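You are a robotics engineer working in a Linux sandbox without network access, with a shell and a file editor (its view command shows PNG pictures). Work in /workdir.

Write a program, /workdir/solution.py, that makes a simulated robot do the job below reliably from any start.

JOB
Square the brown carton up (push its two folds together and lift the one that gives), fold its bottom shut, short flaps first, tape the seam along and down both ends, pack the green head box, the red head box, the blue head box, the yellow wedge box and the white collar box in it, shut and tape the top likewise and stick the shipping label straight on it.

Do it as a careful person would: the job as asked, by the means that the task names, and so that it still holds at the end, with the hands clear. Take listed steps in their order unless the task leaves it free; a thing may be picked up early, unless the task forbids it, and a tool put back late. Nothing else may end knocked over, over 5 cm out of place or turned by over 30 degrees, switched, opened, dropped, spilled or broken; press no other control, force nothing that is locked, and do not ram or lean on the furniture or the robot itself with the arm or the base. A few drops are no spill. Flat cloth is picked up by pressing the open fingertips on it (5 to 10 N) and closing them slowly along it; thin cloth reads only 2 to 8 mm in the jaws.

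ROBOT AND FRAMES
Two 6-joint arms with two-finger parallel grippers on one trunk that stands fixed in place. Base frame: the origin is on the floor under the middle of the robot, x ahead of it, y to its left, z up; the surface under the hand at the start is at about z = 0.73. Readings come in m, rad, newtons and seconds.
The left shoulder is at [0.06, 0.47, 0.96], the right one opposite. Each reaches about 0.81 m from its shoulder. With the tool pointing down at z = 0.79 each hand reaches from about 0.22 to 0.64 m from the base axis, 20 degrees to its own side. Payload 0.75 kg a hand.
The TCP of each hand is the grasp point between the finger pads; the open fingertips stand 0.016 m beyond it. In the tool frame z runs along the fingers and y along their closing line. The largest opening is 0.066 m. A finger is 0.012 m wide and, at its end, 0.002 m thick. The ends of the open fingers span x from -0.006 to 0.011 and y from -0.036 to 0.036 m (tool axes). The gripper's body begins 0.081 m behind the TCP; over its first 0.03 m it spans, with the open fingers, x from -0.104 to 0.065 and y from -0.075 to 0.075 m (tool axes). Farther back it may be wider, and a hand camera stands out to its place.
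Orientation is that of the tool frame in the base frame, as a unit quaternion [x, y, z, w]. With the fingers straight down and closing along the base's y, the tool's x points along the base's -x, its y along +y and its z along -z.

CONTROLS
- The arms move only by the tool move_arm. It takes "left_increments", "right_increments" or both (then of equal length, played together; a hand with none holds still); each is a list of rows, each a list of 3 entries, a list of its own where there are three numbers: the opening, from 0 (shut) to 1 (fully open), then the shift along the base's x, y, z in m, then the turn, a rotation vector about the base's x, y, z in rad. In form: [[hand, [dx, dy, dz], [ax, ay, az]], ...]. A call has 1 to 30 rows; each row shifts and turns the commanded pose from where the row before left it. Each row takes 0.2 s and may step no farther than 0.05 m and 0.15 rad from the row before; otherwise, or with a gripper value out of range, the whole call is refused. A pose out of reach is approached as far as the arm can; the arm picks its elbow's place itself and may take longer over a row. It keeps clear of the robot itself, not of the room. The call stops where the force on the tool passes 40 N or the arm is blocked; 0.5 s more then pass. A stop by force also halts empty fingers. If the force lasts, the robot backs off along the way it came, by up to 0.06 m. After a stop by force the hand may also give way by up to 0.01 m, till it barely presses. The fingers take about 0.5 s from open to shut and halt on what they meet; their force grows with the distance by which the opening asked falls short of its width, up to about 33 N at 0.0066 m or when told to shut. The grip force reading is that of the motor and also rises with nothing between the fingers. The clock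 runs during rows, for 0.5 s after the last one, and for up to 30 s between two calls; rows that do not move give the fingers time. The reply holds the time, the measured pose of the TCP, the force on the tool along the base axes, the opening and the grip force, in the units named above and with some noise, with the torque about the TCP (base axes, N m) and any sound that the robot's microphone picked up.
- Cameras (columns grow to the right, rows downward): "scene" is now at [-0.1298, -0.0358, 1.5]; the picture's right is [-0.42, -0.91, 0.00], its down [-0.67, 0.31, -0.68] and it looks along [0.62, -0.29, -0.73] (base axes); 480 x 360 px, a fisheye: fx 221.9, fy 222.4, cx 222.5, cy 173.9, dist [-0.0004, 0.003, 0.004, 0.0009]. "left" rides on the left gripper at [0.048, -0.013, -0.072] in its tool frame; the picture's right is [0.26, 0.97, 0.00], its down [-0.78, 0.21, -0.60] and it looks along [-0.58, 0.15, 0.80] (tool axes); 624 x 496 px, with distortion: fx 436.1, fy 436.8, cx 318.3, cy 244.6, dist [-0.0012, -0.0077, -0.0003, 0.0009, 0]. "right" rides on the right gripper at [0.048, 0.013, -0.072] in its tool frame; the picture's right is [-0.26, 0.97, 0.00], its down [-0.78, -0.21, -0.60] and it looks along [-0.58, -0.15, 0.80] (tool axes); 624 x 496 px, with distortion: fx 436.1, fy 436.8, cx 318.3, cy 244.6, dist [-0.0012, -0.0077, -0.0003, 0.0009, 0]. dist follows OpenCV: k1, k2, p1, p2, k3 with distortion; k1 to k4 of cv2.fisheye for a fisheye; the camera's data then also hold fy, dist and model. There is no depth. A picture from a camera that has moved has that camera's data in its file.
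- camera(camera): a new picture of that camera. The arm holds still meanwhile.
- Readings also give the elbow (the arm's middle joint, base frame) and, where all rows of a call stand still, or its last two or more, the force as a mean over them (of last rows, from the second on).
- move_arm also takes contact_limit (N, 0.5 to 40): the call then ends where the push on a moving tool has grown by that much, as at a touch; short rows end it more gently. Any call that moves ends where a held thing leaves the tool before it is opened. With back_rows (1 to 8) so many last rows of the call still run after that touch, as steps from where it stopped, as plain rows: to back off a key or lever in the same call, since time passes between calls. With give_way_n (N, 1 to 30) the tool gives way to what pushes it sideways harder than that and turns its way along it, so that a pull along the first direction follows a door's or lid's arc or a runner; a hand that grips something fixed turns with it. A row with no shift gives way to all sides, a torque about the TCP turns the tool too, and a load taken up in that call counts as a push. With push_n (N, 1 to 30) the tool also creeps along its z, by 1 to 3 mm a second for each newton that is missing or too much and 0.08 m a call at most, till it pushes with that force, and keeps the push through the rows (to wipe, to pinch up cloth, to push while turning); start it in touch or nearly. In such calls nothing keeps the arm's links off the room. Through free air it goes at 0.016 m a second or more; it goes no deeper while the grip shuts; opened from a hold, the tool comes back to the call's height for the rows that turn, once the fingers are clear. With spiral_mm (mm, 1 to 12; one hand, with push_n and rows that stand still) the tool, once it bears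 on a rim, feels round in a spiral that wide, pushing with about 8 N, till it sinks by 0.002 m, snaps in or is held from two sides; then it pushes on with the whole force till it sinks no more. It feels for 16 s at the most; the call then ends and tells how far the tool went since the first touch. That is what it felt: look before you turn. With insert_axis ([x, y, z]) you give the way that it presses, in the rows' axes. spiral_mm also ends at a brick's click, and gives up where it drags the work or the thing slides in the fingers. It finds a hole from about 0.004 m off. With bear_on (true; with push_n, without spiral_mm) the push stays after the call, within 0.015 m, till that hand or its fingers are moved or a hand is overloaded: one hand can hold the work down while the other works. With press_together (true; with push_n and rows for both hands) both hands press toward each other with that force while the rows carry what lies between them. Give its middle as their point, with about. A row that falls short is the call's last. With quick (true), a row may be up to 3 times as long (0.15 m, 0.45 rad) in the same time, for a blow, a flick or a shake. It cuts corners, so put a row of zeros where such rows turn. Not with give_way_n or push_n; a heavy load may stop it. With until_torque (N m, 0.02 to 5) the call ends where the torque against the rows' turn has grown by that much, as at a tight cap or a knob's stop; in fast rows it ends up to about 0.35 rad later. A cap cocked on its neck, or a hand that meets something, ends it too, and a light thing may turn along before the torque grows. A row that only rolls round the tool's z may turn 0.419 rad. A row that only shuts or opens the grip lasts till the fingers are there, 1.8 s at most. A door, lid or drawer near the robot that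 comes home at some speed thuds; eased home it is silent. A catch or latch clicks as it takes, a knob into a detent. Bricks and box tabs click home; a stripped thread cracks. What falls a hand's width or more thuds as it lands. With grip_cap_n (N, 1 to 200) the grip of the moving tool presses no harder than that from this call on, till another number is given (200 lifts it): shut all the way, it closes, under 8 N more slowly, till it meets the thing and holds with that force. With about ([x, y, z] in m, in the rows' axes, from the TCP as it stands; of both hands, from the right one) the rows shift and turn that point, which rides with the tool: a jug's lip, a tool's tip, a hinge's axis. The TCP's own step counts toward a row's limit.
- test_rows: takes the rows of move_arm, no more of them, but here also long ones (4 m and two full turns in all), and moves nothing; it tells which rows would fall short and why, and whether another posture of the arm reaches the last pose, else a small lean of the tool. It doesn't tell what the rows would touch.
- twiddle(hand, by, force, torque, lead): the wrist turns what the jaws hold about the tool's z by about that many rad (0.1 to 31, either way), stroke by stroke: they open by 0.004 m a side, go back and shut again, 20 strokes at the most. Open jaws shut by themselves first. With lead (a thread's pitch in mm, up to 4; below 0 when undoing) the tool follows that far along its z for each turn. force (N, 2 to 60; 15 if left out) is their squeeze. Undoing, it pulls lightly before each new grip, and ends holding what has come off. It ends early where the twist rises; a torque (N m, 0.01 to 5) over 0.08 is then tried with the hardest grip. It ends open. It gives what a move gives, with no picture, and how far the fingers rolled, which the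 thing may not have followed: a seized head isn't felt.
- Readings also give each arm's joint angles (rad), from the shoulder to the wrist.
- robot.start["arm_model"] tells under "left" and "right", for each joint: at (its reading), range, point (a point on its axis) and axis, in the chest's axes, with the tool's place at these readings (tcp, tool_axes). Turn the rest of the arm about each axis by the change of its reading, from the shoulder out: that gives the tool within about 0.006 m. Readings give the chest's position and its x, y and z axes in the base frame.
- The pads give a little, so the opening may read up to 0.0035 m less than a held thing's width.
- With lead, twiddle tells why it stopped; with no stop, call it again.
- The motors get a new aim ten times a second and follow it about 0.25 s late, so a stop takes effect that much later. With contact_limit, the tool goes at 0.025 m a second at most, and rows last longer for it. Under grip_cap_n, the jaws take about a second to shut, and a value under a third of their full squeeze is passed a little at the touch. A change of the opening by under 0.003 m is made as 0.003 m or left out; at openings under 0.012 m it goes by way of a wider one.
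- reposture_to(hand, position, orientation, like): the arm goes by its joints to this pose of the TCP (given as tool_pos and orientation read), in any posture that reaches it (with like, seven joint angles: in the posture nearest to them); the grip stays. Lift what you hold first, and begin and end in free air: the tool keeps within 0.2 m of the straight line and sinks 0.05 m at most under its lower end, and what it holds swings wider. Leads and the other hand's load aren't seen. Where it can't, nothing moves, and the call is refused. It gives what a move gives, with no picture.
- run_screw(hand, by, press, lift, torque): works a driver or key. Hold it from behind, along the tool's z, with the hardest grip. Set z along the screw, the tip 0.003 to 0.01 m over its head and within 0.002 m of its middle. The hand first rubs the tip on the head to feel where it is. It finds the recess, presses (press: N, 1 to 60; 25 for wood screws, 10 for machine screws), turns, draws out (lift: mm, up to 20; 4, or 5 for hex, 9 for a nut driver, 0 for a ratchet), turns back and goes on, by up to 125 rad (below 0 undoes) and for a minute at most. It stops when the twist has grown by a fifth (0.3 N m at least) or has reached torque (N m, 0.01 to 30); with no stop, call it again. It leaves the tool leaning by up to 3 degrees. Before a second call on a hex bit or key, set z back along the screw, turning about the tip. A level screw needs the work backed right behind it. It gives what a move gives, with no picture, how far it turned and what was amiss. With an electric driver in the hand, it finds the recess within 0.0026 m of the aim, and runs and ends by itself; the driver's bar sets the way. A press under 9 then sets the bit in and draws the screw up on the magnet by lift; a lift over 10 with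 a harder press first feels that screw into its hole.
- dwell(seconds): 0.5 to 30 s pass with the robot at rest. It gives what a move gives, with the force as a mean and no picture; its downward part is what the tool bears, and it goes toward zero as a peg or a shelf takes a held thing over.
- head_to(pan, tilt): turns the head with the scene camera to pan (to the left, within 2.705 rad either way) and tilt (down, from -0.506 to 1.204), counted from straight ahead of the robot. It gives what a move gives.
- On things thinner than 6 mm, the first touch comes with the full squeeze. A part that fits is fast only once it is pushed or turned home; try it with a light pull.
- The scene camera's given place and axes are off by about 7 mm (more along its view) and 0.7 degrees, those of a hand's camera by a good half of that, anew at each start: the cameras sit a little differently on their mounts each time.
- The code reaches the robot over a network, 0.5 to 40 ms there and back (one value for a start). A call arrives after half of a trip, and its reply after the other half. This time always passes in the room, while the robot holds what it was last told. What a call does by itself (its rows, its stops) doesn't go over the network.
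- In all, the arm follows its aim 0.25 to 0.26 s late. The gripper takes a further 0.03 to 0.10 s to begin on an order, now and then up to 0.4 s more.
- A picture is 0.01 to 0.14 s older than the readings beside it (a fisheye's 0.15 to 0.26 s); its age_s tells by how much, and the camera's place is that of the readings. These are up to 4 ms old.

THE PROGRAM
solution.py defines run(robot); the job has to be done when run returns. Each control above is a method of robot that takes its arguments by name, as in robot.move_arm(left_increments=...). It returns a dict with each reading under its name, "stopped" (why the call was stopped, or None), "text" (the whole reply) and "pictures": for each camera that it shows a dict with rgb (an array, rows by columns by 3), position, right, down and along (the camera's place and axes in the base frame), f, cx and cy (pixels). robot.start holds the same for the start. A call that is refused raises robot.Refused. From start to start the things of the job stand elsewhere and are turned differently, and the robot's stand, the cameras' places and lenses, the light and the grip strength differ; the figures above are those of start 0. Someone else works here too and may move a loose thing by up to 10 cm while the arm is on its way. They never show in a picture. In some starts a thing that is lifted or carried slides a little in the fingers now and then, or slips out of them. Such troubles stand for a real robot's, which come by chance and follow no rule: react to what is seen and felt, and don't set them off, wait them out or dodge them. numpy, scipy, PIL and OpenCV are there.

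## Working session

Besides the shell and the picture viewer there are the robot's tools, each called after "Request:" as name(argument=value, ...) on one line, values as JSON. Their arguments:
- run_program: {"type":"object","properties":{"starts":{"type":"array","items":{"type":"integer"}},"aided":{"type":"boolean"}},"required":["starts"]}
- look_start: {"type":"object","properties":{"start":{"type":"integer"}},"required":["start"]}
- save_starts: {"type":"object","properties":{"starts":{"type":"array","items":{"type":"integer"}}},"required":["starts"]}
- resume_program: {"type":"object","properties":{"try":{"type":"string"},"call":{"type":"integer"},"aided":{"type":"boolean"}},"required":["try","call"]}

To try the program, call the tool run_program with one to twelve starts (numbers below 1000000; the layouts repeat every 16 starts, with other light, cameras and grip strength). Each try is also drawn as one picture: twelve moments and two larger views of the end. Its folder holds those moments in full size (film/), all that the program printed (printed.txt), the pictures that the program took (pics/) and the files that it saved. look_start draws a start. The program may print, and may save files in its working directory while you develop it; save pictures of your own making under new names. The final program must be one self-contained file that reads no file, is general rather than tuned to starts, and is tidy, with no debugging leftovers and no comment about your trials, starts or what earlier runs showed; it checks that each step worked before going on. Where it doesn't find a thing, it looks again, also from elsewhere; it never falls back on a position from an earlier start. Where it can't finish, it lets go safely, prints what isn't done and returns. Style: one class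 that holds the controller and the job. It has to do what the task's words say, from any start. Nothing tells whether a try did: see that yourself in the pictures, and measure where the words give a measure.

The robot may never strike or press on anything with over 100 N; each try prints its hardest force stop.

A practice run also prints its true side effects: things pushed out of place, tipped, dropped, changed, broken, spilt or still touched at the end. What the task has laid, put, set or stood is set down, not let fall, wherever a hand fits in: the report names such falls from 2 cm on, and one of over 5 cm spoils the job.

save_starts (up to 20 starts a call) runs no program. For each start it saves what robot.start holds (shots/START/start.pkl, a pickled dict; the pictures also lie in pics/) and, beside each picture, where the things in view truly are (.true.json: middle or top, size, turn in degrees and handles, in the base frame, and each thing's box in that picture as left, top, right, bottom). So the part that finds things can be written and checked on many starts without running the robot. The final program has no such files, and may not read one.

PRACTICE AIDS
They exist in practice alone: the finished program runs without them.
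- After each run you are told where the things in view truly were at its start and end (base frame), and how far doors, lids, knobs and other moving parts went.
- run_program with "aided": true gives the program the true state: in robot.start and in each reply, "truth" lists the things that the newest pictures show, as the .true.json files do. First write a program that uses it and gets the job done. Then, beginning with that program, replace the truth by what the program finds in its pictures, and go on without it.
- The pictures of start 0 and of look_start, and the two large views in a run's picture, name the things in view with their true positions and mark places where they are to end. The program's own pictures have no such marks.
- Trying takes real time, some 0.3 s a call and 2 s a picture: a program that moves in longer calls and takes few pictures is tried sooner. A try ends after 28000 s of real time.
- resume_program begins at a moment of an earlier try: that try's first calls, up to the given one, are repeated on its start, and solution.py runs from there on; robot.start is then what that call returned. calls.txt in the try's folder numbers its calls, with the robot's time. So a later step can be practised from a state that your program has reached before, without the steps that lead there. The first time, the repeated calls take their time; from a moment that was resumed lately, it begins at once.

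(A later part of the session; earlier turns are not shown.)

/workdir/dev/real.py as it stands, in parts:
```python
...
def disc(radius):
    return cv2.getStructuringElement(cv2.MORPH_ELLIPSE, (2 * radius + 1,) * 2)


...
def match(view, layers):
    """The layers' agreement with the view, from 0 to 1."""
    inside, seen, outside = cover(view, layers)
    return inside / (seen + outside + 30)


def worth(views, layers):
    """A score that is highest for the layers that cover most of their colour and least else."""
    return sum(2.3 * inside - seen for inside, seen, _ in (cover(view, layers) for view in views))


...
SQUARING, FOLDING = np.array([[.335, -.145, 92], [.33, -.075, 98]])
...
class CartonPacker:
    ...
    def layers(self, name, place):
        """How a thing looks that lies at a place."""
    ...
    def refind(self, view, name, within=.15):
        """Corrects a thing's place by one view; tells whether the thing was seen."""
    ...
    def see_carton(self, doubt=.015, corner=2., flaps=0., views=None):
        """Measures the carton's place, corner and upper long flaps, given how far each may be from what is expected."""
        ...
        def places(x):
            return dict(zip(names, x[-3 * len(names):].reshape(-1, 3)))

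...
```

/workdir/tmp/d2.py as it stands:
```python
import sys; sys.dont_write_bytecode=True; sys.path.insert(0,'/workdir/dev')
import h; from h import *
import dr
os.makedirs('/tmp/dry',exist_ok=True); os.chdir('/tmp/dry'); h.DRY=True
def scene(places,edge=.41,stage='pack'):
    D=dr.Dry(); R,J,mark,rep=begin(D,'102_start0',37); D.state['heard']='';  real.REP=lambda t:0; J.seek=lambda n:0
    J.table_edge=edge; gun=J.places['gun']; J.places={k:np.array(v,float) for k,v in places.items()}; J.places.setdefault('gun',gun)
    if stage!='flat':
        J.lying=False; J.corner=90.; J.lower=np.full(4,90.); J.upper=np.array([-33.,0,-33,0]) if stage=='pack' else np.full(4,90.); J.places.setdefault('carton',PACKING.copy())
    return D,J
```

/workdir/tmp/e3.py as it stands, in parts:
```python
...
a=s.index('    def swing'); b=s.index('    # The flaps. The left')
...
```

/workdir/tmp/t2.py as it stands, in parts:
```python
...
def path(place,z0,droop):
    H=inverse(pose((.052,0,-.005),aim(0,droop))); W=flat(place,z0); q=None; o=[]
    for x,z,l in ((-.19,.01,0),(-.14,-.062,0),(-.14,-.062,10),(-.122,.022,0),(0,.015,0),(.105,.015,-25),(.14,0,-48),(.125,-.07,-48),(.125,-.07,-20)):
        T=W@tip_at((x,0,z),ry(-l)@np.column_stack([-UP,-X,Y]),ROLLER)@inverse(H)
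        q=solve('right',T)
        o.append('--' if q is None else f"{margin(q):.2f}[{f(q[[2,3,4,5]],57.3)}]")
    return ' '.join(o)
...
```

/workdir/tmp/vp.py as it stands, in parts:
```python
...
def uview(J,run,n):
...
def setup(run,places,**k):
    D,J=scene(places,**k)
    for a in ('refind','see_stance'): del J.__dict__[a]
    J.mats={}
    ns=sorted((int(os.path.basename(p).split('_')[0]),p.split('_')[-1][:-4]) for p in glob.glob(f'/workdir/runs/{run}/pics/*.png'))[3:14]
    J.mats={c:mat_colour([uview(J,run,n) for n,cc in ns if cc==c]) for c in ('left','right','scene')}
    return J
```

View /workdir/tmp/a.png

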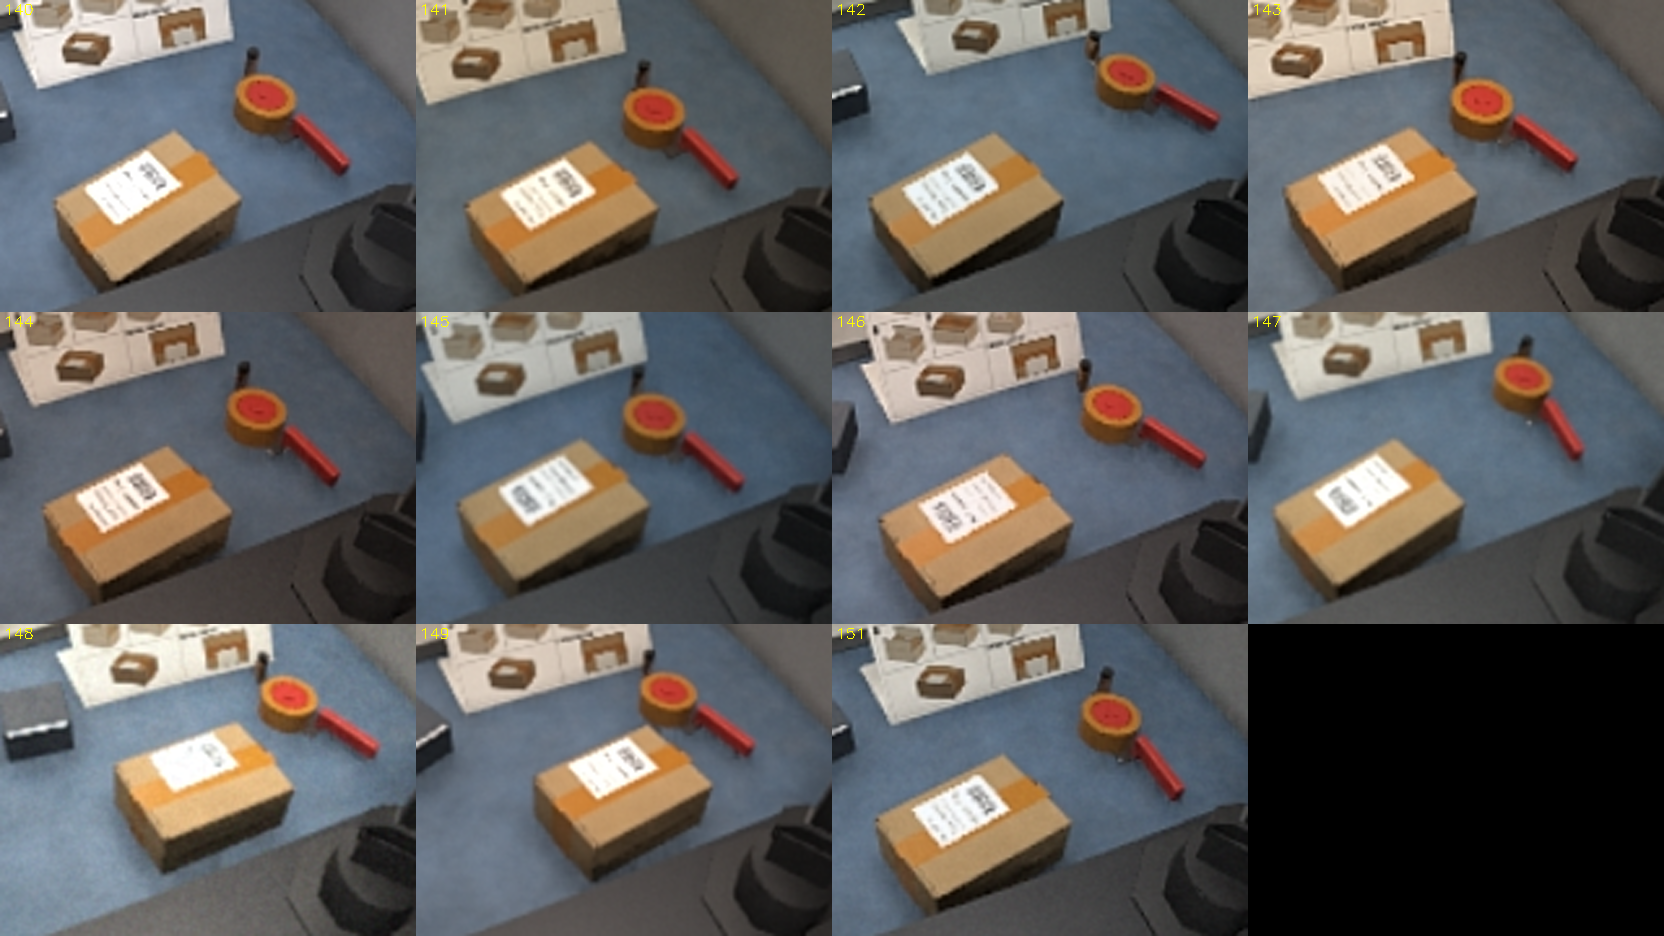

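```bash
cd /workdir; python3 - <<'E'
import cv2,glob,numpy as np
o=[]
for n in (108,120,129,138,146,147,176,198,220,242,263,284,292,313,333,353):
    p=glob.glob(f'runs/109_start150/pics/{n:03d}_*.png')[0]; im=cv2.imread(p)[70:240,90:330]
    im=cv2.resize(im,None,fx=1.7,fy=1.7,interpolation=cv2.INTER_CUBIC); im=np.clip(im*min(2.2,max(1,235/np.percentile(im,99))),0,255).astype(np.uint8); cv2.putText(im,str(n),(3,14),0,.5,(0,255,255)); o.append(im)
cv2.imwrite('tmp/a.png',np.vstack([np.hstack(o[i:i+4]) for i in range(0,16,4)]))
E
```

```text
(no output)
```

View /workdir/tmp/a.png

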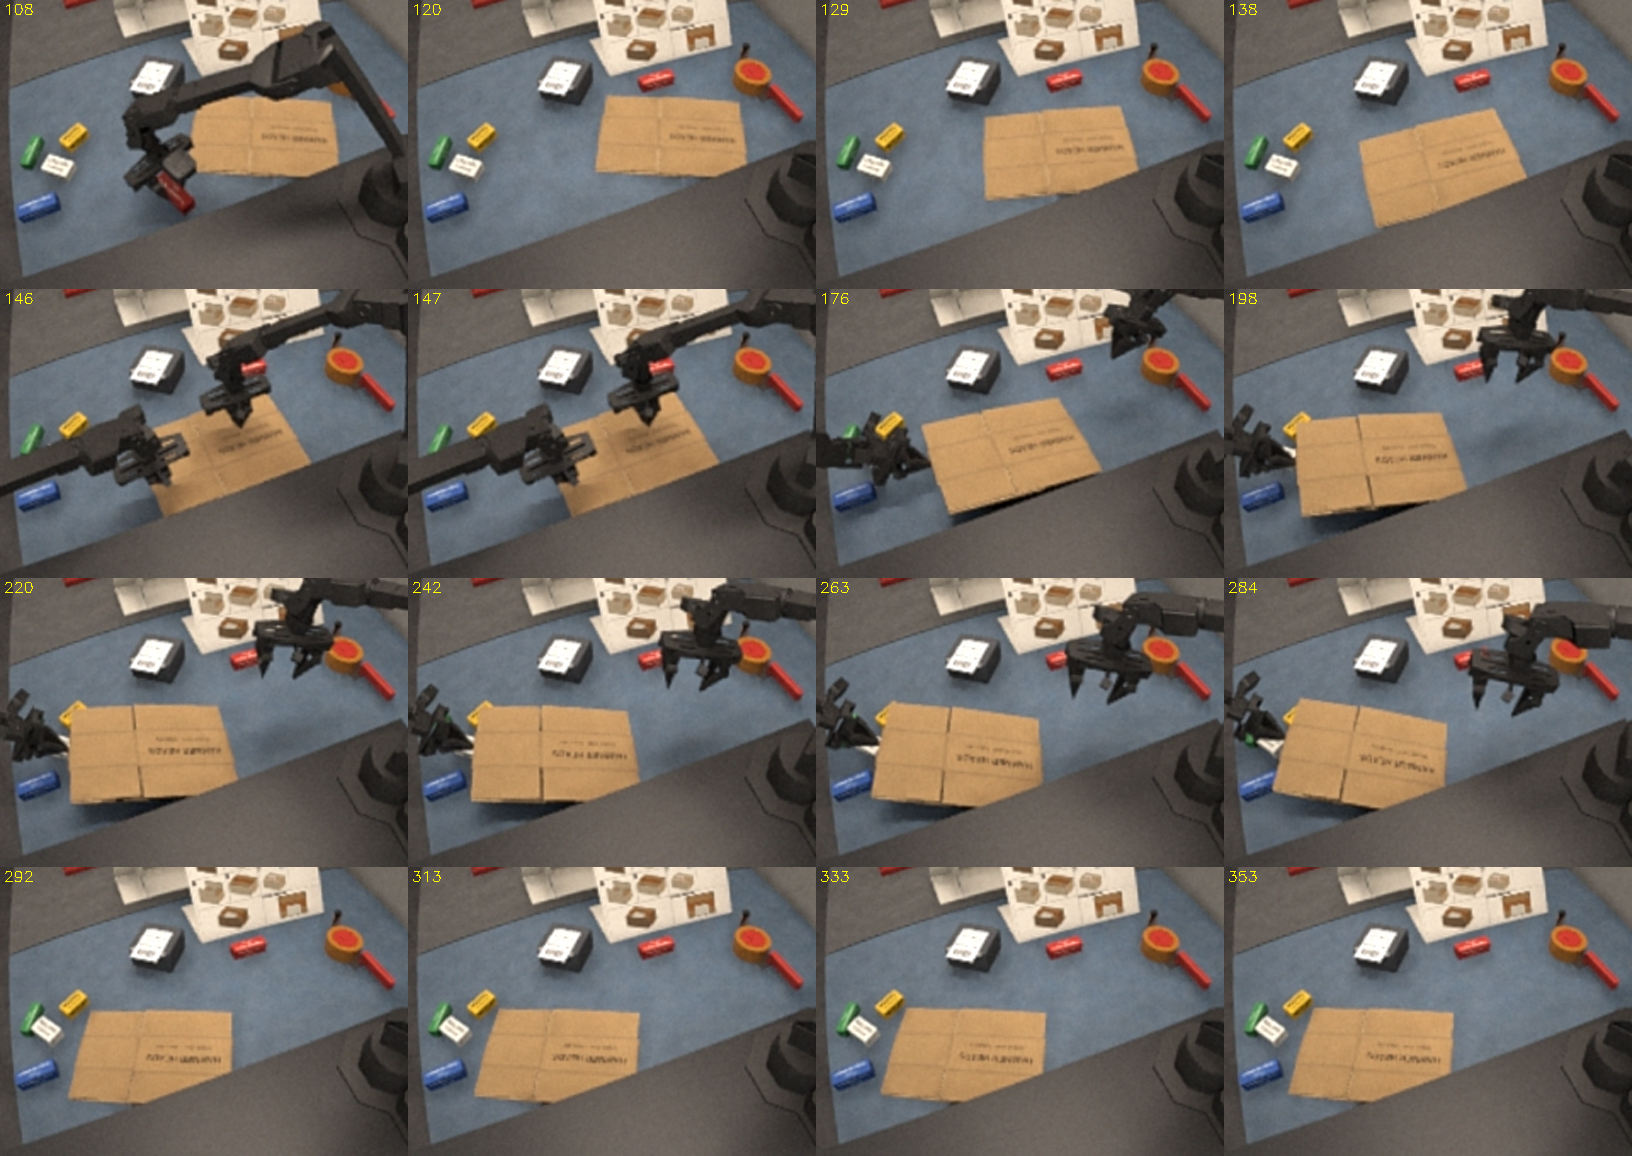

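```bash
cd /workdir/tmp; cat > v7.py <<'E'
from vp import *
def prep(run):
    J=setup(run,{'carton':SQUARING},stage='flat')
    if 'see_carton' in J.__dict__: del J.__dict__['see_carton']
    J.lying=True; J.corner=2.; J.upper=np.zeros(4); J.lower=np.zeros(4); J.packed=[]; J.under={}
    return J
def sv(J,run,n):
    v=uview(J,run,n); dark,plain=(np.uint8(v['colours'][k]>127) for k in('dark','plain'))
    v['blind']=cv2.dilate(cv2.morphologyEx(dark|plain,cv2.MORPH_OPEN,disc(2)),disc(3)).astype(np.float32); return v
def flatfit(J,v):
    keep=J.places['carton'].copy(),J.corner; J.corner=2.; ok=J.refind(v,'carton',within=1); L=J.layers('carton',J.places['carton']); r=(f"flat {f(J.places['carton'][:2])} {J.places['carton'][2]:.0f} m{match(v,L):.2f} w{worth([v],L):.0f}"); J.places['carton'],J.corner=keep; return r
run='109_start150'; J=prep(run); v=sv(J,run,147); J.refind(v,'carton'); print(J.places['carton'])
for n in (176,198,220,242,263,284,291,292,312,313):
    v=sv(J,run,n)
    if n==176: J.corner=30.
    elif n<290 or n==312: J.corner=84.
    if n in(292,313): m=J.see_carton(.03,40,views=[v])
    elif n in (291,312): continue
    else: m=J.see_carton(.008,30,views=[v])
    print(n,f(J.places['carton'][:2]),round(J.places['carton'][2]),'c',round(J.corner),f"m{m:.2f} w{worth([v],J.layers('carton',J.places['carton'])):.0f}",flatfit(J,v))
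for st in (140,141,143,144,146,147,149,151):
    run=f'109_start{st}'; J=prep(run)
    ns=[int(os.path.basename(p)[:3]) for p in sorted(glob.glob(f'/workdir/runs/{run}/pics/*_scene.png'))]
    k=next(i for i in range(2,len(ns)-1) if 26<=ns[i+1]-ns[i]<=33 and 19<=ns[i+2]-ns[i+1]<=25 and ns[i]>60)
    v=sv(J,run,ns[k]); J.refind(v,'carton'); p0=J.places['carton'].copy()
    for n,c in ((ns[k+1],30.),(ns[k+2],84.)):
        v=sv(J,run,n); J.corner=c; m=J.see_carton(.008,30,views=[v]); print(st,n,f((J.places['carton']-p0)[:2]),'c',round(J.corner),f"m{m:.2f} w{worth([v],J.layers('carton',J.places['carton'])):.0f}",flatfit(J,v))
E
timeout 250 python3 v7.py
```

```text
[ 0.349 -0.151 85.565]
176 338 -136 82 c 70 m0.82 w16715 flat 388 -83 91 m0.94 w20793
198 322 -129 79 c 148 m0.95 w22724 flat 409 9 82 m0.91 w21289
220 311 -117 77 c 145 m0.93 w22404 flat 418 18 63 m0.92 w21699
242 301 -103 74 c 128 m0.94 w21797 flat 435 22 60 m0.92 w21677
263 291 -90 72 c 134 m0.94 w22205 flat 427 41 57 m0.93 w22201
284 289 -75 69 c 130 m0.91 w21705 flat 442 39 50 m0.92 w21799
292 250 -94 69 c 138 m0.94 w19252 flat 382 21 63 m0.99 w20561
313 241 -72 64 c 127 m0.92 w18777 flat 387 27 63 m0.99 w20608
140 137 1 14 c 31 m0.98 w23341 flat 370 -164 90 m0.91 w21298
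140 160 6 31 c 93 m0.98 w17824 flat 384 -114 167 m0.92 w15854
141 138 8 13 c 24 m0.99 w23069 flat 356 -155 91 m0.94 w21969
141 161 18 24 c 95 m0.98 w17770 flat 351 -114 168 m0.92 w16065
143 196 3 17 c 28 m0.99 w23363 flat 361 -127 92 m0.92 w21323
143 218 8 34 c 93 m0.98 w18061 flat 369 -101 167 m0.90 w15699
144 132 8 8 c 17 m0.98 w22207 flat 371 -150 90 m0.93 w21235
144 154 20 23 c 95 m0.98 w17064 flat 370 -102 169 m0.92 w15336
146 165 7 12 c 23 m0.98 w23279 flat 337 -159 90 m0.92 w21519
146 188 18 25 c 94 m0.98 w17842 flat 507 -103 17 m0.90 w15506
147 153 5 16 c 25 m0.99 w22968 flat 385 -146 91 m0.92 w21187
147 175 13 22 c 99 m0.99 w18209 flat 534 -83 24 m0.90 w15230
149 141 10 11 c 22 m0.99 w22785 flat 367 -140 94 m0.93 w21443
149 163 17 24 c 95 m0.98 w17484 flat 525 -88 21 m0.91 w15392
151 173 -13 13 c 37 m0.98 w23393 flat 360 -155 103 m0.90 w21074
151 196 -1 38 c 89 m0.99 w18152 flat 528 -104 18 m0.90 w15435
```

```bash
cd /workdir && cmp solution.py dev/batch109.py && echo same && cat src/70_square.py && cat src/95_job.py
```

```text
same

    # Squaring the carton.

    @staticmethod
    def dragging(hand, point, start, end):
        """The path of a fingertip that stays on one point of the flat carton."""
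        path = []
        for share in np.linspace(0, 1, 5):
            spot = apply(flat(start + share * (end - start)), point)
            reach = (spot - SHOULDER[hand])[:2]
            tilt = np.interp(np.linalg.norm(reach), (.3, .55), (-10, 11))
            path.append(tip_at(spot, aim(bearing(reach), tilt, bearing(reach))))
        return path

    def drag(self, points, start, end):
        paths = {hand: self.dragging(hand, point, start, end) for hand, point in points.items()}
        for hand in paths:
            self.grip[hand] = 0.
            self.go(hand, shifted(paths[hand][0], UP * .06), room=.02)
        self.glide({hand: path[0] for hand, path in paths.items()}, speed=.06)
        if not self.move({hand: self.goal[hand] for hand in paths}, wait=8, push_n=11):
            self.move({hand: path[1:] for hand, path in paths.items()}, speed=.04, push_n=11)
        REP('dragged')
        self.glide({hand: shifted(self.goal[hand], UP * .07) for hand in paths}, speed=.1)
        self.places['carton'] = end

    def pulls(self, start):
        """Pulls of the right hand on the flat carton's left end, each with its cost and where the carton trails to."""
        ring = [(x, y, .005) for x in np.linspace(-.26, .11, 14) for y in (-.124, .124)]
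        ring += [(x, y, .005) for x in (-.26, .11) for y in np.linspace(-.1, .1, 8)]
        others = self.obstacles('carton')
        for side, way, length in product((-.1, 0, .1), range(45, 181, 15), (.04, .08, .12)):
            point, step = np.array([.09, side, .011]), rz(way) @ X * length
            heading = start[2] + 1300 * abs(side) * np.cross(rz(start[2]) @ unit(point + X * .075), step)[2]
            end = np.r_[(apply(flat(start), point) + step - rz(heading) @ point)[:2], heading]
            swept = np.vstack([apply(flat(start + share * (end - start)), ring) for share in (.25, .5, .75, 1)])
            room = min(distances(swept, others[1:]).min(), swept[:, 0].min() - .135, .015)
            if self.ease('right', self.dragging('right', point, start, end), others) > 0:
                yield np.linalg.norm((end - SQUARING) * (1, 1, .004)) - 10 * room, point, end

    def lay_out_carton(self):
        """Drags the flat carton to where both hands can square it."""
        for _ in range(8):
            self.seek('carton')
            place = self.places['carton']
            place[2] = 90 + wrap(place[2] - 90)
            if np.linalg.norm((place - SQUARING) / (.012, .015, 4)) < 1.2:
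                return
            points = [point for point in ((.09, side, .011) for side in (.06, .03, 0, -.03))
                      if self.ease('left', self.dragging('left', point, place, SQUARING)) > 0]
            if points:
                self.drag({'left': points[0], 'right': (-.12, 0, .015)}, place, SQUARING)
            else:
                pulls = sorted(self.pulls(place), key=lambda pull: pull[0])
                require(pulls, 'the flat carton cannot be reached')
                _, point, end = pulls[0]
                self.drag({'right': point}, place, end)
                self.park('right')
        raise RuntimeError('the flat carton could not be laid out')

    def backstop(self, tilt, out=0., lift=0.):
        """The left fingertip on the table before the left fold."""
        return flat(self.places['carton']) @ tip_at((LENGTH / 2 + .004 + out, 0, lift), aim(180, tilt, -90))

    def set_backstop(self, tilt):
        """Presses the left fingertip on the table a little before the fold; returns the table's height as felt."""
        self.grip['left'] = 0.
        self.go('left', self.backstop(tilt, .018, .06))
        self.glide({'left': self.backstop(tilt, .009, .014)}, speed=.1)
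        floor = -self.touch('left', self.backstop(tilt, .009)) - .003
        self.glide({'left': self.backstop(tilt, .009, floor)}, speed=.04, push={'left': -UP * 5})
        return floor

    def push_folds(self):
        """Pushes the flat carton's folds together, nearly as hard as the arms allow, and lifts the right one as it gives."""
        base, scale = flat(self.places['carton']), 1.

        def finger(corner, lift, out=0.):
            point = (-LENGTH / 2 - WIDTH * cos(corner) - .004 - out, 0, WIDTH * (sin(corner) - sin(2)) + lift)
            return base @ tip_at(point, aim(0, np.interp(corner, (10, 32), (17, 25)), 90))

        floor = self.set_backstop(31)
        self.grip['right'] = 0.
        self.go('right', finger(2, .06, .012))
        self.glide({'right': finger(2, .014, .01)}, speed=.1)
        level = .004 - self.touch('right', finger(2, 0, .01))
        self.glide({'right': finger(2, level, .01)})
        self.settle('right', within=.0015, tries=2)
        REP('ready')
        for corner, force in PUSHES:
            # The left tip yields a little, or it would ride up over the fold.
            pushes = {'left': -base[:3, 0] * max(force * scale - 8, 0) - UP * 4, 'right': base[:3, 0] * force * scale}
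            if self.move({'left': self.backstop(31 if corner < 48 else 48, .006, floor),
                          'right': finger(corner, level - .00008 * corner)}, speed=.04, turn=.3, push=pushes):
                break
            if corner == 2:
                felt = max(np.linalg.norm(self.reply[hand + '_wrist_force']) for hand in HANDS)
                scale = np.clip(scale * (34 - 1.3 * (26 - force)) / felt, .8, 1.3) if force > 10 else 1.
            REP(f'{corner} {force} {scale:.2f}')
        else:
            self.glide({'right': [finger(corner, level) for corner in (70, 55, 40)]}, speed=.06)
        self.glide({'left': [self.backstop(48, .02, .01), self.backstop(48, .06, .07)],
                    'right': [shifted(self.goal['right'], step - base[:3, 0] * .05) for step in (0, UP * .08)]}, speed=.08)
        self.corner = 30.

    def overbend(self):
        """Bends the half-open carton well past square, so that it springs back to square."""
        base = flat(self.places['carton'])
        along = base[:3, 0]

        def fork(corner, lift=0., out=0.):
            """One finger behind the right fold, and the other's tip on the upper wall."""
            x = JAW - out - LENGTH / 2 - WIDTH * cos(corner) - BOARD * sin(corner)
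            return base @ tip_at((x, 0, 2 * BOARD + WIDTH * sin(corner) + lift), aim(0, 13, 90), TIP + Y * JAW / 2)

        floor = self.set_backstop(48)
        self.grip['right'], self.contact['right'] = 1., TIP - Y * JAW / 2 - UP * .01
        self.go('right', fork(self.corner, .05, .02))
        self.glide({'right': fork(self.corner, .003, .018)}, speed=.08)
        self.settle('right', within=.003, tries=1)
        self.places['carton'][:2] += along[:2] * .009  # it slides up to the left fingertip
        base = flat(self.places['carton'])
        for corner in np.linspace(self.corner, 95, 5):
            self.glide({'left': self.backstop(48, -.004, floor), 'right': fork(corner, .002)},
                       speed=.05, push={'left': -UP * 5, 'right': along * 8})
            REP(round(corner))
        self.glide({'right': fork(97)}, speed=.04, push={'right': along * 4 - UP * 10})
        self.glide({'left': [self.backstop(48, .05, .01), self.backstop(48, .12, .1)]})
        REP('left gone')
        self.move({'right': [fork(corner) for corner in range(100, 136, 5)]}, speed=.05,
                  push={'right': along * 3 - UP * 8})
        REP('135')
        self.move({'right': fork(137)}, push={'right': along * 9 - UP * 21}, wait=5)
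        REP('max')
        self.glide({'right': [fork(corner, .002) for corner in range(135, 89, -5)] + [fork(90, .05, .01)]}, speed=.06)
        self.contact['right'], self.corner = TIP, 84.
        self.glide({'right': fork(90, .07, .14)})

    def square(self):
        for _ in range(6):
            if self.corner < 12:
                self.corner = 2.
                self.lay_out_carton()
                MARK('laid')
                self.push_folds()
            else:
                self.overbend()
            self.see_carton(doubt=.008, corner=30)
            MARK('opened')
            if abs(self.corner - 90) < 12:
                return
        raise RuntimeError('the carton could not be squared')

    # The job. After a mishap each step can be taken up again.

    def lay_out(self):
        """Makes room, lays the flat carton ready and moves the boxes that could not be packed from where they lie."""
        self.clear_work_area()
        self.lay_out_carton()
        for name in BOXES:
            if not self.packing_grips(name, self.places[name], .05):
                self.set_aside(name)

    def seal(self):
        """Tapes the seam, and once more if the strip did not take everywhere."""
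        if self.taped.all():
            return
        self.take_gun()
        MARK('gun')
        for _ in range(2):
            if not self.taped.all():
                self.tape()
        self.park('left')
        self.lay_gun()
        require(self.taped.all(), 'the tape did not take')

    def stand_on_top(self):
        if self.lying:
            self.carry(FOLDING, 90, 30, HEIGHT / 2)

    def shut_bottom(self):
        if np.abs((self.places['carton'] - FOLDING) / (.02, .03, 9)).max() > 1:
            self.carry(FOLDING)
        self.shut_flaps()

    def tape_bottom(self):
        for _ in range(2):
            if np.abs((self.places['carton'] - TAPING) / (.015, .012, 4.5)).max() > 1:
                self.carry(TAPING)
        MARK('at taping')
        self.seal()

    def stand_upright(self):
        self.check_carton('the carton is not where it was taped')
        if self.lower[0] < 45:
            self.carry(PACKING, -180, 195)
        MARK('flipped')
        self.splay()

    def shut_top(self):
        self.park()
        self.check_carton('the carton is not where it was packed')
        self.shut_flaps()

    def tape_top(self):
        for _ in range(5):
            miss = self.places['carton'] - TAPING
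            if miss[1] > .015 and abs(miss[0]) < miss[1] / 4:
                self.nudge(TAPING)
            elif np.abs((miss + UP) / (.02, .02, 6)).max() > 1:
                self.carry(TAPING, depth=.03)
        MARK('nudged')
        self.seal()
        self.check_carton('the carton is not where it was taped')

    def put_gun_back(self):
        """Sees to it that the gun lies as it was found."""
        for _ in range(3):
            self.park('right')
            self.seek('gun')
            now, home = (apply(flat(place), (.09, 0, 0)) for place in (self.places['gun'], self.gun_home))
            print('#gun', (now - home).round(3), round(wrap(self.places['gun'][2] - self.gun_home[2])))
            if np.linalg.norm(now - home) < .04 and abs(wrap(self.places['gun'][2] - self.gun_home[2])) < 22:
                return
            self.take_gun()
            self.lay_gun()
        raise RuntimeError('the tape gun does not lie where it was found')

    def get_clear(self):
        """Draws the hands back, lays down the gun or the box that they still hold and parks them."""
        self.rest(1.5)
        for hand in HANDS:
            if hand in self.bending:
                finger, first, last = self.bending.pop(hand)
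                self.move({hand: [finger(hand, angle)[0] for angle in np.linspace(last, first, 7)[1:]]}, speed=.08)
            if self.held[hand] and self.held[hand][0] != 'label' and self.width(hand) < .012:
                self.let_go(hand, JAW)
            if not self.held[hand]:  # shut fingers may have caught a flap between them
                self.contact[hand], self.grip[hand] = TIP, max(self.grip[hand], .25)
        for hand in HANDS:
            self.trim[hand], tool = np.zeros(6), self.tool(hand)
            way = [shifted(tool, UP * up - tool[:3, 2] * [.04, .04, 0]) for up in (.07, .13)]
            for _ in range(3):
                if not self.parked(hand) and self.tool(hand)[2, 3] < tool[2, 3] + .06:
                    self.move({hand: way}, speed=.08, grip_cap_n=200)
        if 'carton' in self.places and not self.lying:
            known = self.places['carton'], self.corner
            if self.see_carton(doubt=.03) < .8:
                self.places['carton'], self.corner = known
        for hand in HANDS:
            name = self.held[hand] and self.held[hand][0]
            if name == 'gun':
                self.lay_gun()
            elif name in BOXES:
                self.set_down(hand, self.spare_places)
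            if name != 'label':
                self.park(hand)

    def take_stock(self):
        """Finds again what was dropped or may have been pushed."""
        if 'carton' not in self.places:
            return
        if self.lying:
            self.see_carton(doubt=.03, corner=40)
        else:
            self.inspect_carton('the carton is not to be seen')
        if self.gun_home is not None and ('gun' not in self.places or self.stance != 'plate'):
            self.recover_gun()
        for name in TITLES:
            if name in self.places or name in self.packed:
                continue
            if name in BOXES and self.lower[0] > 45 and self.see_packed('left', name):
                self.packed.append(name)
            else:
                self.seek(name)
        self.review()

    def attempt(self, title, step):
        """Tries a step up to five times; tells whether it was done."""
        for attempt in range(5):
            try:
                if attempt:
                    self.get_clear()
                    self.take_stock()
                step()
                return True
            except Exception as trouble:
                print(f'Trouble with {title}: {trouble}')
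                TRACE(trouble)
        return False

    def work(self, first=0):
        steps = [('finding the things', self.survey), ('laying the things out', self.lay_out),
                 ('squaring the carton', self.square), ('standing it on its top', self.stand_on_top),
                 ('folding the bottom shut', self.shut_bottom), ('taping the bottom', self.tape_bottom),
                 ('standing the carton upright', self.stand_upright),
                 *[('packing the ' + TITLES[name], partial(self.pack, name)) for name in BOXES],
                 ('folding the top shut', self.shut_top), ('taping the top', self.tape_top),
                 ('sticking the label on', self.stick_label), ('putting the tape gun back', self.put_gun_back)]
        for index, (title, step) in list(enumerate(steps))[first:]:
            if not self.attempt(title, step):
                self.attempt('getting the hands clear', self.get_clear)
                print('Not done:', ', '.join(title for title, _ in steps[index:]))
                return
            MARK(f'step {index} {title}')
        print('The carton is packed, taped and labelled.')


def run(robot):
    CartonPacker(robot).work()
```

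```bash
cd /workdir && cat src/50_see.py && cat tmp/v7.py && ls -d runs/* 2>/dev/null | tail -3; ls | head -50
```

```text
    # Seeing.

    def look(self, camera):
        picture = self.robot.camera(camera=camera)['pictures'][camera]
        zoom = 2 if camera == 'scene' else 1
        view = {'camera': camera, 'model': picture['model'], 'dist': picture['dist'],
                'rgb': cv2.resize(picture['rgb'].astype(np.float32), None, fx=zoom, fy=zoom),
                'focal': np.array([picture['f'], picture['fy']]) * zoom,
                'middle': (np.array([picture['cx'], picture['cy']]) + .5) * zoom - .5,
                'read': pose(picture['position'], np.column_stack([picture[k] for k in ('right', 'down', 'along')]))}
        if camera != 'scene':
            q = self.joints(camera)
            view['read'] = inverse(forward(camera, q)) @ view['read']
            view['joints'] = q + self.error(camera, q) - self.offsets[camera]
        view['pose'] = camera_pose(view, self.offsets.get(camera), self.mounts[camera])
        if camera in self.mats:
            self.classify(view)
        return view

    def classify(self, view):
        """Adds the colours to a view, and the pixels in which the robot itself may be in the way."""
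        camera = view['camera']
        view['colours'] = colour_maps(view, self.mats[camera])
        blind = np.zeros(view['rgb'].shape[:2], np.uint8)
        for hand in HANDS:
            points, radii = arm_balls(hand, self.joints(hand) + self.offsets[hand], hand_balls(self.width(hand)))
            depths = (points - view['pose'][:3, 3]) @ view['pose'][:3, 2]
            for pixel, depth, radius in zip(project(view, view['pose'], points), depths, radii):
                if hand != camera and depth > .05 and np.abs(pixel).max() < 3000:
                    cv2.circle(blind, pixel.astype(int).tolist(), int(view['focal'][0] * (radius + .015) / depth), 1, -1)
        dark, plain = (np.uint8(view['colours'][name] > 127) for name in ('dark', 'plain'))
        if camera == 'scene':
            blind |= cv2.dilate(paint(view, contours(view, view['pose'], [PLINTH], .1)), disc(6))
            blind &= cv2.dilate(cv2.morphologyEx(dark | plain, cv2.MORPH_OPEN, disc(2)), disc(3))
        else:
            blind = cv2.dilate(cv2.morphologyEx(dark, cv2.MORPH_OPEN, disc(6)), disc(2))
        view['blind'] = blind.astype(np.float32)

    def peer(self, hand, point, distance=.25):
        """Takes a hand's camera to where it looks at a point as steeply as it can; returns that view."""
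        toward = bearing(point - SHOULDER[hand])
        poses = [eye_at(hand, point, distance, aim(toward + turn, tilt)) for tilt in (-5, 10, 25) for turn in (0, 30, -30)]
        self.grip[hand] = 1.
        self.go(hand, max(poses, key=lambda frame: min(self.ease(hand, [frame], self.obstacles(), JAW), .15)))
        return self.look(hand)

    def carton_pose(self, place, corner):
        """The carton's middle; its x runs along the long walls to the left."""
        if self.lying:
            return lying_pose(place, corner)
        return flat(place, TABLE + HEIGHT / 2 + (FLAP if self.lower[0] < 45 else .002))

    def rim(self):
        return shifted(self.carton_pose(self.places['carton'], self.corner), UP * HEIGHT / 2)

    def layers(self, name, place):
        """How a thing looks that lies at a place."""
        if name == 'carton':
            parts = carton_parts(self.corner, self.upper, self.lower)
            return [('brown', placed(self.carton_pose(place, self.corner), parts))]
        if name == 'gun':
            return gun_layers(flat(place) @ STANCES[self.stance])
        if name == 'label':
            return feeder_layers(place)
        return box_layers(name, self.sizes[name], place, TABLE + self.height_of(self.under.get(name)))

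    def height_of(self, name):
        return self.sizes[name][2] if name else 0.

    def outline(self, name, place):
        frame = flat(place)
        parts = [part for _, parts in self.layers(name, place) for part in placed(inverse(frame), parts)]
        return bounds(frame, parts + placed(STANCES[self.stance], [GUN_HEAD] * (name == 'gun')))

    def obstacles(self, *ignored):
        ignored += tuple(map(self.under.get, ignored))
        return FURNITURE + [self.outline(name, place) for name, place in self.places.items() if name not in ignored]

    def without_lookalikes(self, view, name):
        """The label and the grey floor beyond the table are not to be taken for the white box."""
        if name != 'white':
            return view
        tiles = [slab((.1, .1, .001), (x, self.table_edge + y, TABLE)) for x, y in np.mgrid[.1:.8:.1, .04:.4:.1].reshape(2, -1).T]
        floor = cv2.dilate(paint(view, contours(view, view['pose'], tiles, .05)), disc(1))
        view = {**view, 'colours': {**view['colours'], name: np.where(floor, view['colours']['paper'], view['colours'][name])}}
        return hidden(view, self.layers('label', self.places['label'])[1][1]) if 'label' in self.places else view

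    def past_others(self, view, name):
        """The view without what it shows of the boxes that lie in front of a thing."""
        def away(thing):
            return np.hypot(*(self.places[thing] - view['pose'][:3, 3])[:2])

        for other in BOXES:
            if other in self.places and away(other) < away(name) - .01:
                near = hidden(view, self.layers(other, self.places[other])[0][1], 6 if view['camera'] == 'scene' else 25)
                its = cv2.dilate(np.uint8(view['colours'][other] > 127), disc(2))
                view = {**view, 'blind': np.maximum(view['blind'], near['blind'] * its)}
        return view

    def spot(self, view, name):
        """Seeks a thing all over the table in one view; returns its place or None."""
        colour, height, inner, outer, middle, headings = SIGNS[name]
        view = self.without_lookalikes(view, name)

        def model(place):
            return self.layers(name, place)

        found = []
        for blob in blobs(view, colour, TABLE + height, inner, outer, 5):
            trials = [np.r_[blob - rz(h)[:2, :2] @ middle, h] for h in headings]
            place = search([view], model, max(trials, key=lambda p: match(view, model(p))), (inner / 2, inner / 2, 15), 3)
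            place = fit([view], model, place, (.01, .01, 10))[0]
            on_table = place[1] < self.table_edge + .02 and distances(apply(flat(place), [UP * .01]), FURNITURE)[0] > 0
            if on_table or name not in BOXES:
                found.append((match(view, model(place)), place))
        score, place = max(found, key=lambda item: item[0], default=(0, None))
        return place if score > .5 else None

    def refind(self, view, name, within=.15):
        """Corrects a thing's place by one view; tells whether the thing was seen."""
        def model(place):
            return self.layers(name, place)

        view = self.past_others(self.without_lookalikes(view, name), name)
        place = search([view], model, self.places[name], (.012, .012, 9), 3)
        place = fit([view], model, place, (.01, .01, 10))[0]
        score = match(view, model(place))
        other = self.spot(view, name) if score < .9 else None
        if (other is not None and np.hypot(*(other - place)[:2]) < within and match(view, model(other)) > score + .03
                and (score < .55 or worth([view], model(other)) > worth([view], model(place)) / 2)):
            place, score = other, match(view, model(other))
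        if score > .55:
            self.places[name] = place
        return score > .55

    def see_stance(self, view, name):
        """Finds from near by on which of its faces a box lies, and whether on another box."""
        def guess(size, under):
            return self.places[name] + ray / ray[2] * (self.height_of(under) + size[2] / 2 - middle) * [1, 1, 0]

        def trial(size, under, turn):
            model = partial(box_layers, name, size, floor=TABLE + self.height_of(under))
            place = search([view], model, guess(size, under) + UP * turn, (.015, .015, 20))
            place, _, (edges,) = fit([view], model, place, (.01, .01, 10), (20, 12, 7, 4, 3))
            points = sum(len(polygon) for polygon, *_ in contours(view, view['pose'], model(place)[0][1], .006))
            inside, seen, _ = cover(view, model(place))
            return inside / (seen + max(patch - inside, 0) + 30) + .5 * edges / (points + 1), size, under, place

        view, (length, width, height) = self.past_others(self.without_lookalikes(view, name), name), BOXES[name]
        around = hidden({**view, 'blind': 0 * view['blind']}, self.layers(name, self.places[name])[0][1], 45)['blind']
        patch = (view['colours'][name] * (1 - view['blind']) * around).sum() / 255
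        now = self.sizes[name], self.under.get(name)
        middle = self.height_of(now[1]) + now[0][2] / 2
        ray = view['pose'][:3, 3] - apply(flat(self.places[name]), UP * middle)
        stances = [(size, None) for size in {(length, width, height), (length, height, width), (width, height, length)}]
        stances += [(size, other) for size, _ in stances for other in BOXES if other != name and other in self.places
                    and size[0] == length and np.hypot(*(guess(size, other) - self.places[other])[:2]) < .05]
        score, *best = max((trial(*stance, turn) for stance in stances if stance != now for turn in range(0, 180, 30)),
                           key=lambda item: item[0])
        print('#stance', name, round(trial(*now, 0)[0], 2), round(score, 2), best)
        if score > max(trial(*now, 0)[0] + .08, 1.):
            self.sizes[name], self.under[name], self.places[name] = best

    def seek(self, name):
        """Looks for a thing with the head, then with each hand, till it is found."""
        for hand, point in [(None, None), ('scene', None), *LOOKOUTS]:
            if hand == 'scene':
                self.park()
            elif hand:
                self.park(OTHER[hand])
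            view = self.peer(hand, np.r_[point, TABLE], .4) if point else self.look('scene')
            if name in self.places:
                if self.refind(view, name, within=1):
                    return
            elif (place := self.spot(view, name)) is not None:
                self.places[name] = place
                return
        raise RuntimeError(f'the {TITLES[name]} is not to be seen')

    def see_carton(self, doubt=.015, corner=2., flaps=0., views=None):
        """Measures the carton's place, corner and upper long flaps, given how far each may be from what is expected."""
        def model(x):
            return [('brown', placed(self.carton_pose(x[:3], x[3]), carton_parts(x[3], x[4:], self.lower)))]

        views = views or [self.look('scene')]
        if self.packed:
            others = [CONTENTS] if self.seat is None else placed(self.seat, [slab((.15, .11, .002), UP * HEIGHT / 2)])
            others = placed(self.carton_pose(self.places['carton'], self.corner), others)
            views = [hidden(view, others, unless='brown') for view in views]
        if self.lower[0] > 45:  # the taped bottom keeps it square
            self.corner, corner = 90., 0.
        spread = np.r_[doubt, doubt, min(doubt * 400, 25), corner, flaps, 0, flaps, 0]
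        x = search(views, model, np.r_[self.places['carton'], self.corner, self.upper], spread, 3)
        x = np.where(spread, fit(views, model, x, spread + 1e-3)[0], x)
        self.places['carton'], self.corner, self.upper = x[:3], x[3], x[4:]
        return match(views[0], model(x))

    def check_carton(self, failure):
        """Measures the standing carton where it should be, and if it is not there, all round."""
        views = [self.look('scene')]
        self.see_carton(views=views)
        if self.see_carton(views=views) < .8:
            self.inspect_carton(failure)

    def inspect_carton(self, failure):
        """Finds the standing carton and how its long flaps stand, with the head and from its left end."""
        if self.see_carton() < .8:
            self.park()
            any(self.see_carton(doubt, corner=6) > .75 for doubt in (.06, .015, .14, .015))
        self.grip['left'] = 1.
        ends = [eye_at('left', self.rim()[:3, 3], .33, self.rim()[:3, :3] @ aim(180 + turn, 28)) for turn in (0, -20, 20, -45, 45)]
        ends.append(PARKED['left'])
        self.go('left', max(ends, key=lambda frame: min(self.ease('left', [frame], self.obstacles(), JAW), .02)))
        views, loose = [self.look('scene'), self.look('left')], not self.taped.any()
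        for doubt, flaps in (.05, 45), (.02, 30):
            self.see_carton(doubt, flaps=flaps * loose, views=views)
        if loose:
            self.upper[[0, 2]] = [SPRUNG_BACK if angle > 38 else angle for angle in self.upper[[0, 2]]]
        require(self.see_carton(.008, views=views) > .75, failure)

    def calibrate(self, views):
        """Fits the joints' offsets, the cameras' mounts and the things' places to the views, all at once."""
        names = [name for name in ('carton', *BOXES) if name in self.places]
        cameras = [*HANDS, 'scene']
        mount = [.004] * 3 + [.007] * 3
        spread = np.r_[np.tile(np.radians([1, 1, 1, 3, 2, 3]), 2), mount, mount, [.007] * 3 + [.012] * 3,
                       np.tile([.0008] * 3 + [.003] * 3, len(views)), np.tile([.03, .03, 15], len(names))]
        start = np.r_[np.zeros(30 + 6 * len(views)), np.concatenate([self.places[name] for name in names])]

        def places(x):
            return dict(zip(names, x[-3 * len(names):].reshape(-1, 3)))

        def model(x):
            return [layer for name, place in places(x).items() for layer in self.layers(name, place)]

        def poses(x):
            rows = x[:30 + 6 * len(views)].reshape(-1, 6)
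            return [nudged(camera_pose(view, rows[cameras.index(view['camera'])], rows[2 + cameras.index(view['camera'])]),
                           own * (view['camera'] != 'scene')) for view, own in zip(views, rows[5:])]

        x, _, counts = fit(views, model, start, spread, (70, 50, 30, 18, 10, 6, 4, 3), poses)
        self.offsets = dict(zip(HANDS, x[:12].reshape(2, 6)))
        self.mounts = dict(zip(cameras, x[12:30].reshape(3, 6)))
        self.places.update(places(x))
        for view, camera in zip(views, poses(x)):
            view['pose'] = camera
        for hand in HANDS:
            self.goal[hand] = self.tool(hand)
        return counts
from vp import *
def prep(run):
    J=setup(run,{'carton':SQUARING},stage='flat')
    if 'see_carton' in J.__dict__: del J.__dict__['see_carton']
    J.lying=True; J.corner=2.; J.upper=np.zeros(4); J.lower=np.zeros(4); J.packed=[]; J.under={}
    return J
def sv(J,run,n):
    v=uview(J,run,n); dark,plain=(np.uint8(v['colours'][k]>127) for k in('dark','plain'))
    v['blind']=cv2.dilate(cv2.morphologyEx(dark|plain,cv2.MORPH_OPEN,disc(2)),disc(3)).astype(np.float32); return v
def flatfit(J,v):
    keep=J.places['carton'].copy(),J.corner; J.corner=2.; ok=J.refind(v,'carton',within=1); L=J.layers('carton',J.places['carton']); r=(f"flat {f(J.places['carton'][:2])} {J.places['carton'][2]:.0f} m{match(v,L):.2f} w{worth([v],L):.0f}"); J.places['carton'],J.corner=keep; return r
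run='109_start150'; J=prep(run); v=sv(J,run,147); J.refind(v,'carton'); print(J.places['carton'])
for n in (176,198,220,242,263,284,291,292,312,313):
    v=sv(J,run,n)
    if n==176: J.corner=30.
    elif n<290 or n==312: J.corner=84.
    if n in(292,313): m=J.see_carton(.03,40,views=[v])
    elif n in (291,312): continue
    else: m=J.see_carton(.008,30,views=[v])
    print(n,f(J.places['carton'][:2]),round(J.places['carton'][2]),'c',round(J.corner),f"m{m:.2f} w{worth([v],J.layers('carton',J.places['carton'])):.0f}",flatfit(J,v))
for st in (140,141,143,144,146,147,149,151):
    run=f'109_start{st}'; J=prep(run)
    ns=[int(os.path.basename(p)[:3]) for p in sorted(glob.glob(f'/workdir/runs/{run}/pics/*_scene.png'))]
    k=next(i for i in range(2,len(ns)-1) if 26<=ns[i+1]-ns[i]<=33 and 19<=ns[i+2]-ns[i+1]<=25 and ns[i]>60)
    v=sv(J,run,ns[k]); J.refind(v,'carton'); p0=J.places['carton'].copy()
    for n,c in ((ns[k+1],30.),(ns[k+2],84.)):
        v=sv(J,run,n); J.corner=c; m=J.see_carton(.008,30,views=[v]); print(st,n,f((J.places['carton']-p0)[:2]),'c',round(J.corner),f"m{m:.2f} w{worth([v],J.layers('carton',J.places['carton'])):.0f}",flatfit(J,v))
runs/109_start149
runs/109_start150
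runs/109_start151
clean.py
dev
f.sh
fl.sh
g.sh
mk.sh
mont.py
p.sh
pics
q.sh
runs
shots
solution.py
src
start0
t.sh
tmp
tools_view.py
v.sh
z.sh
```

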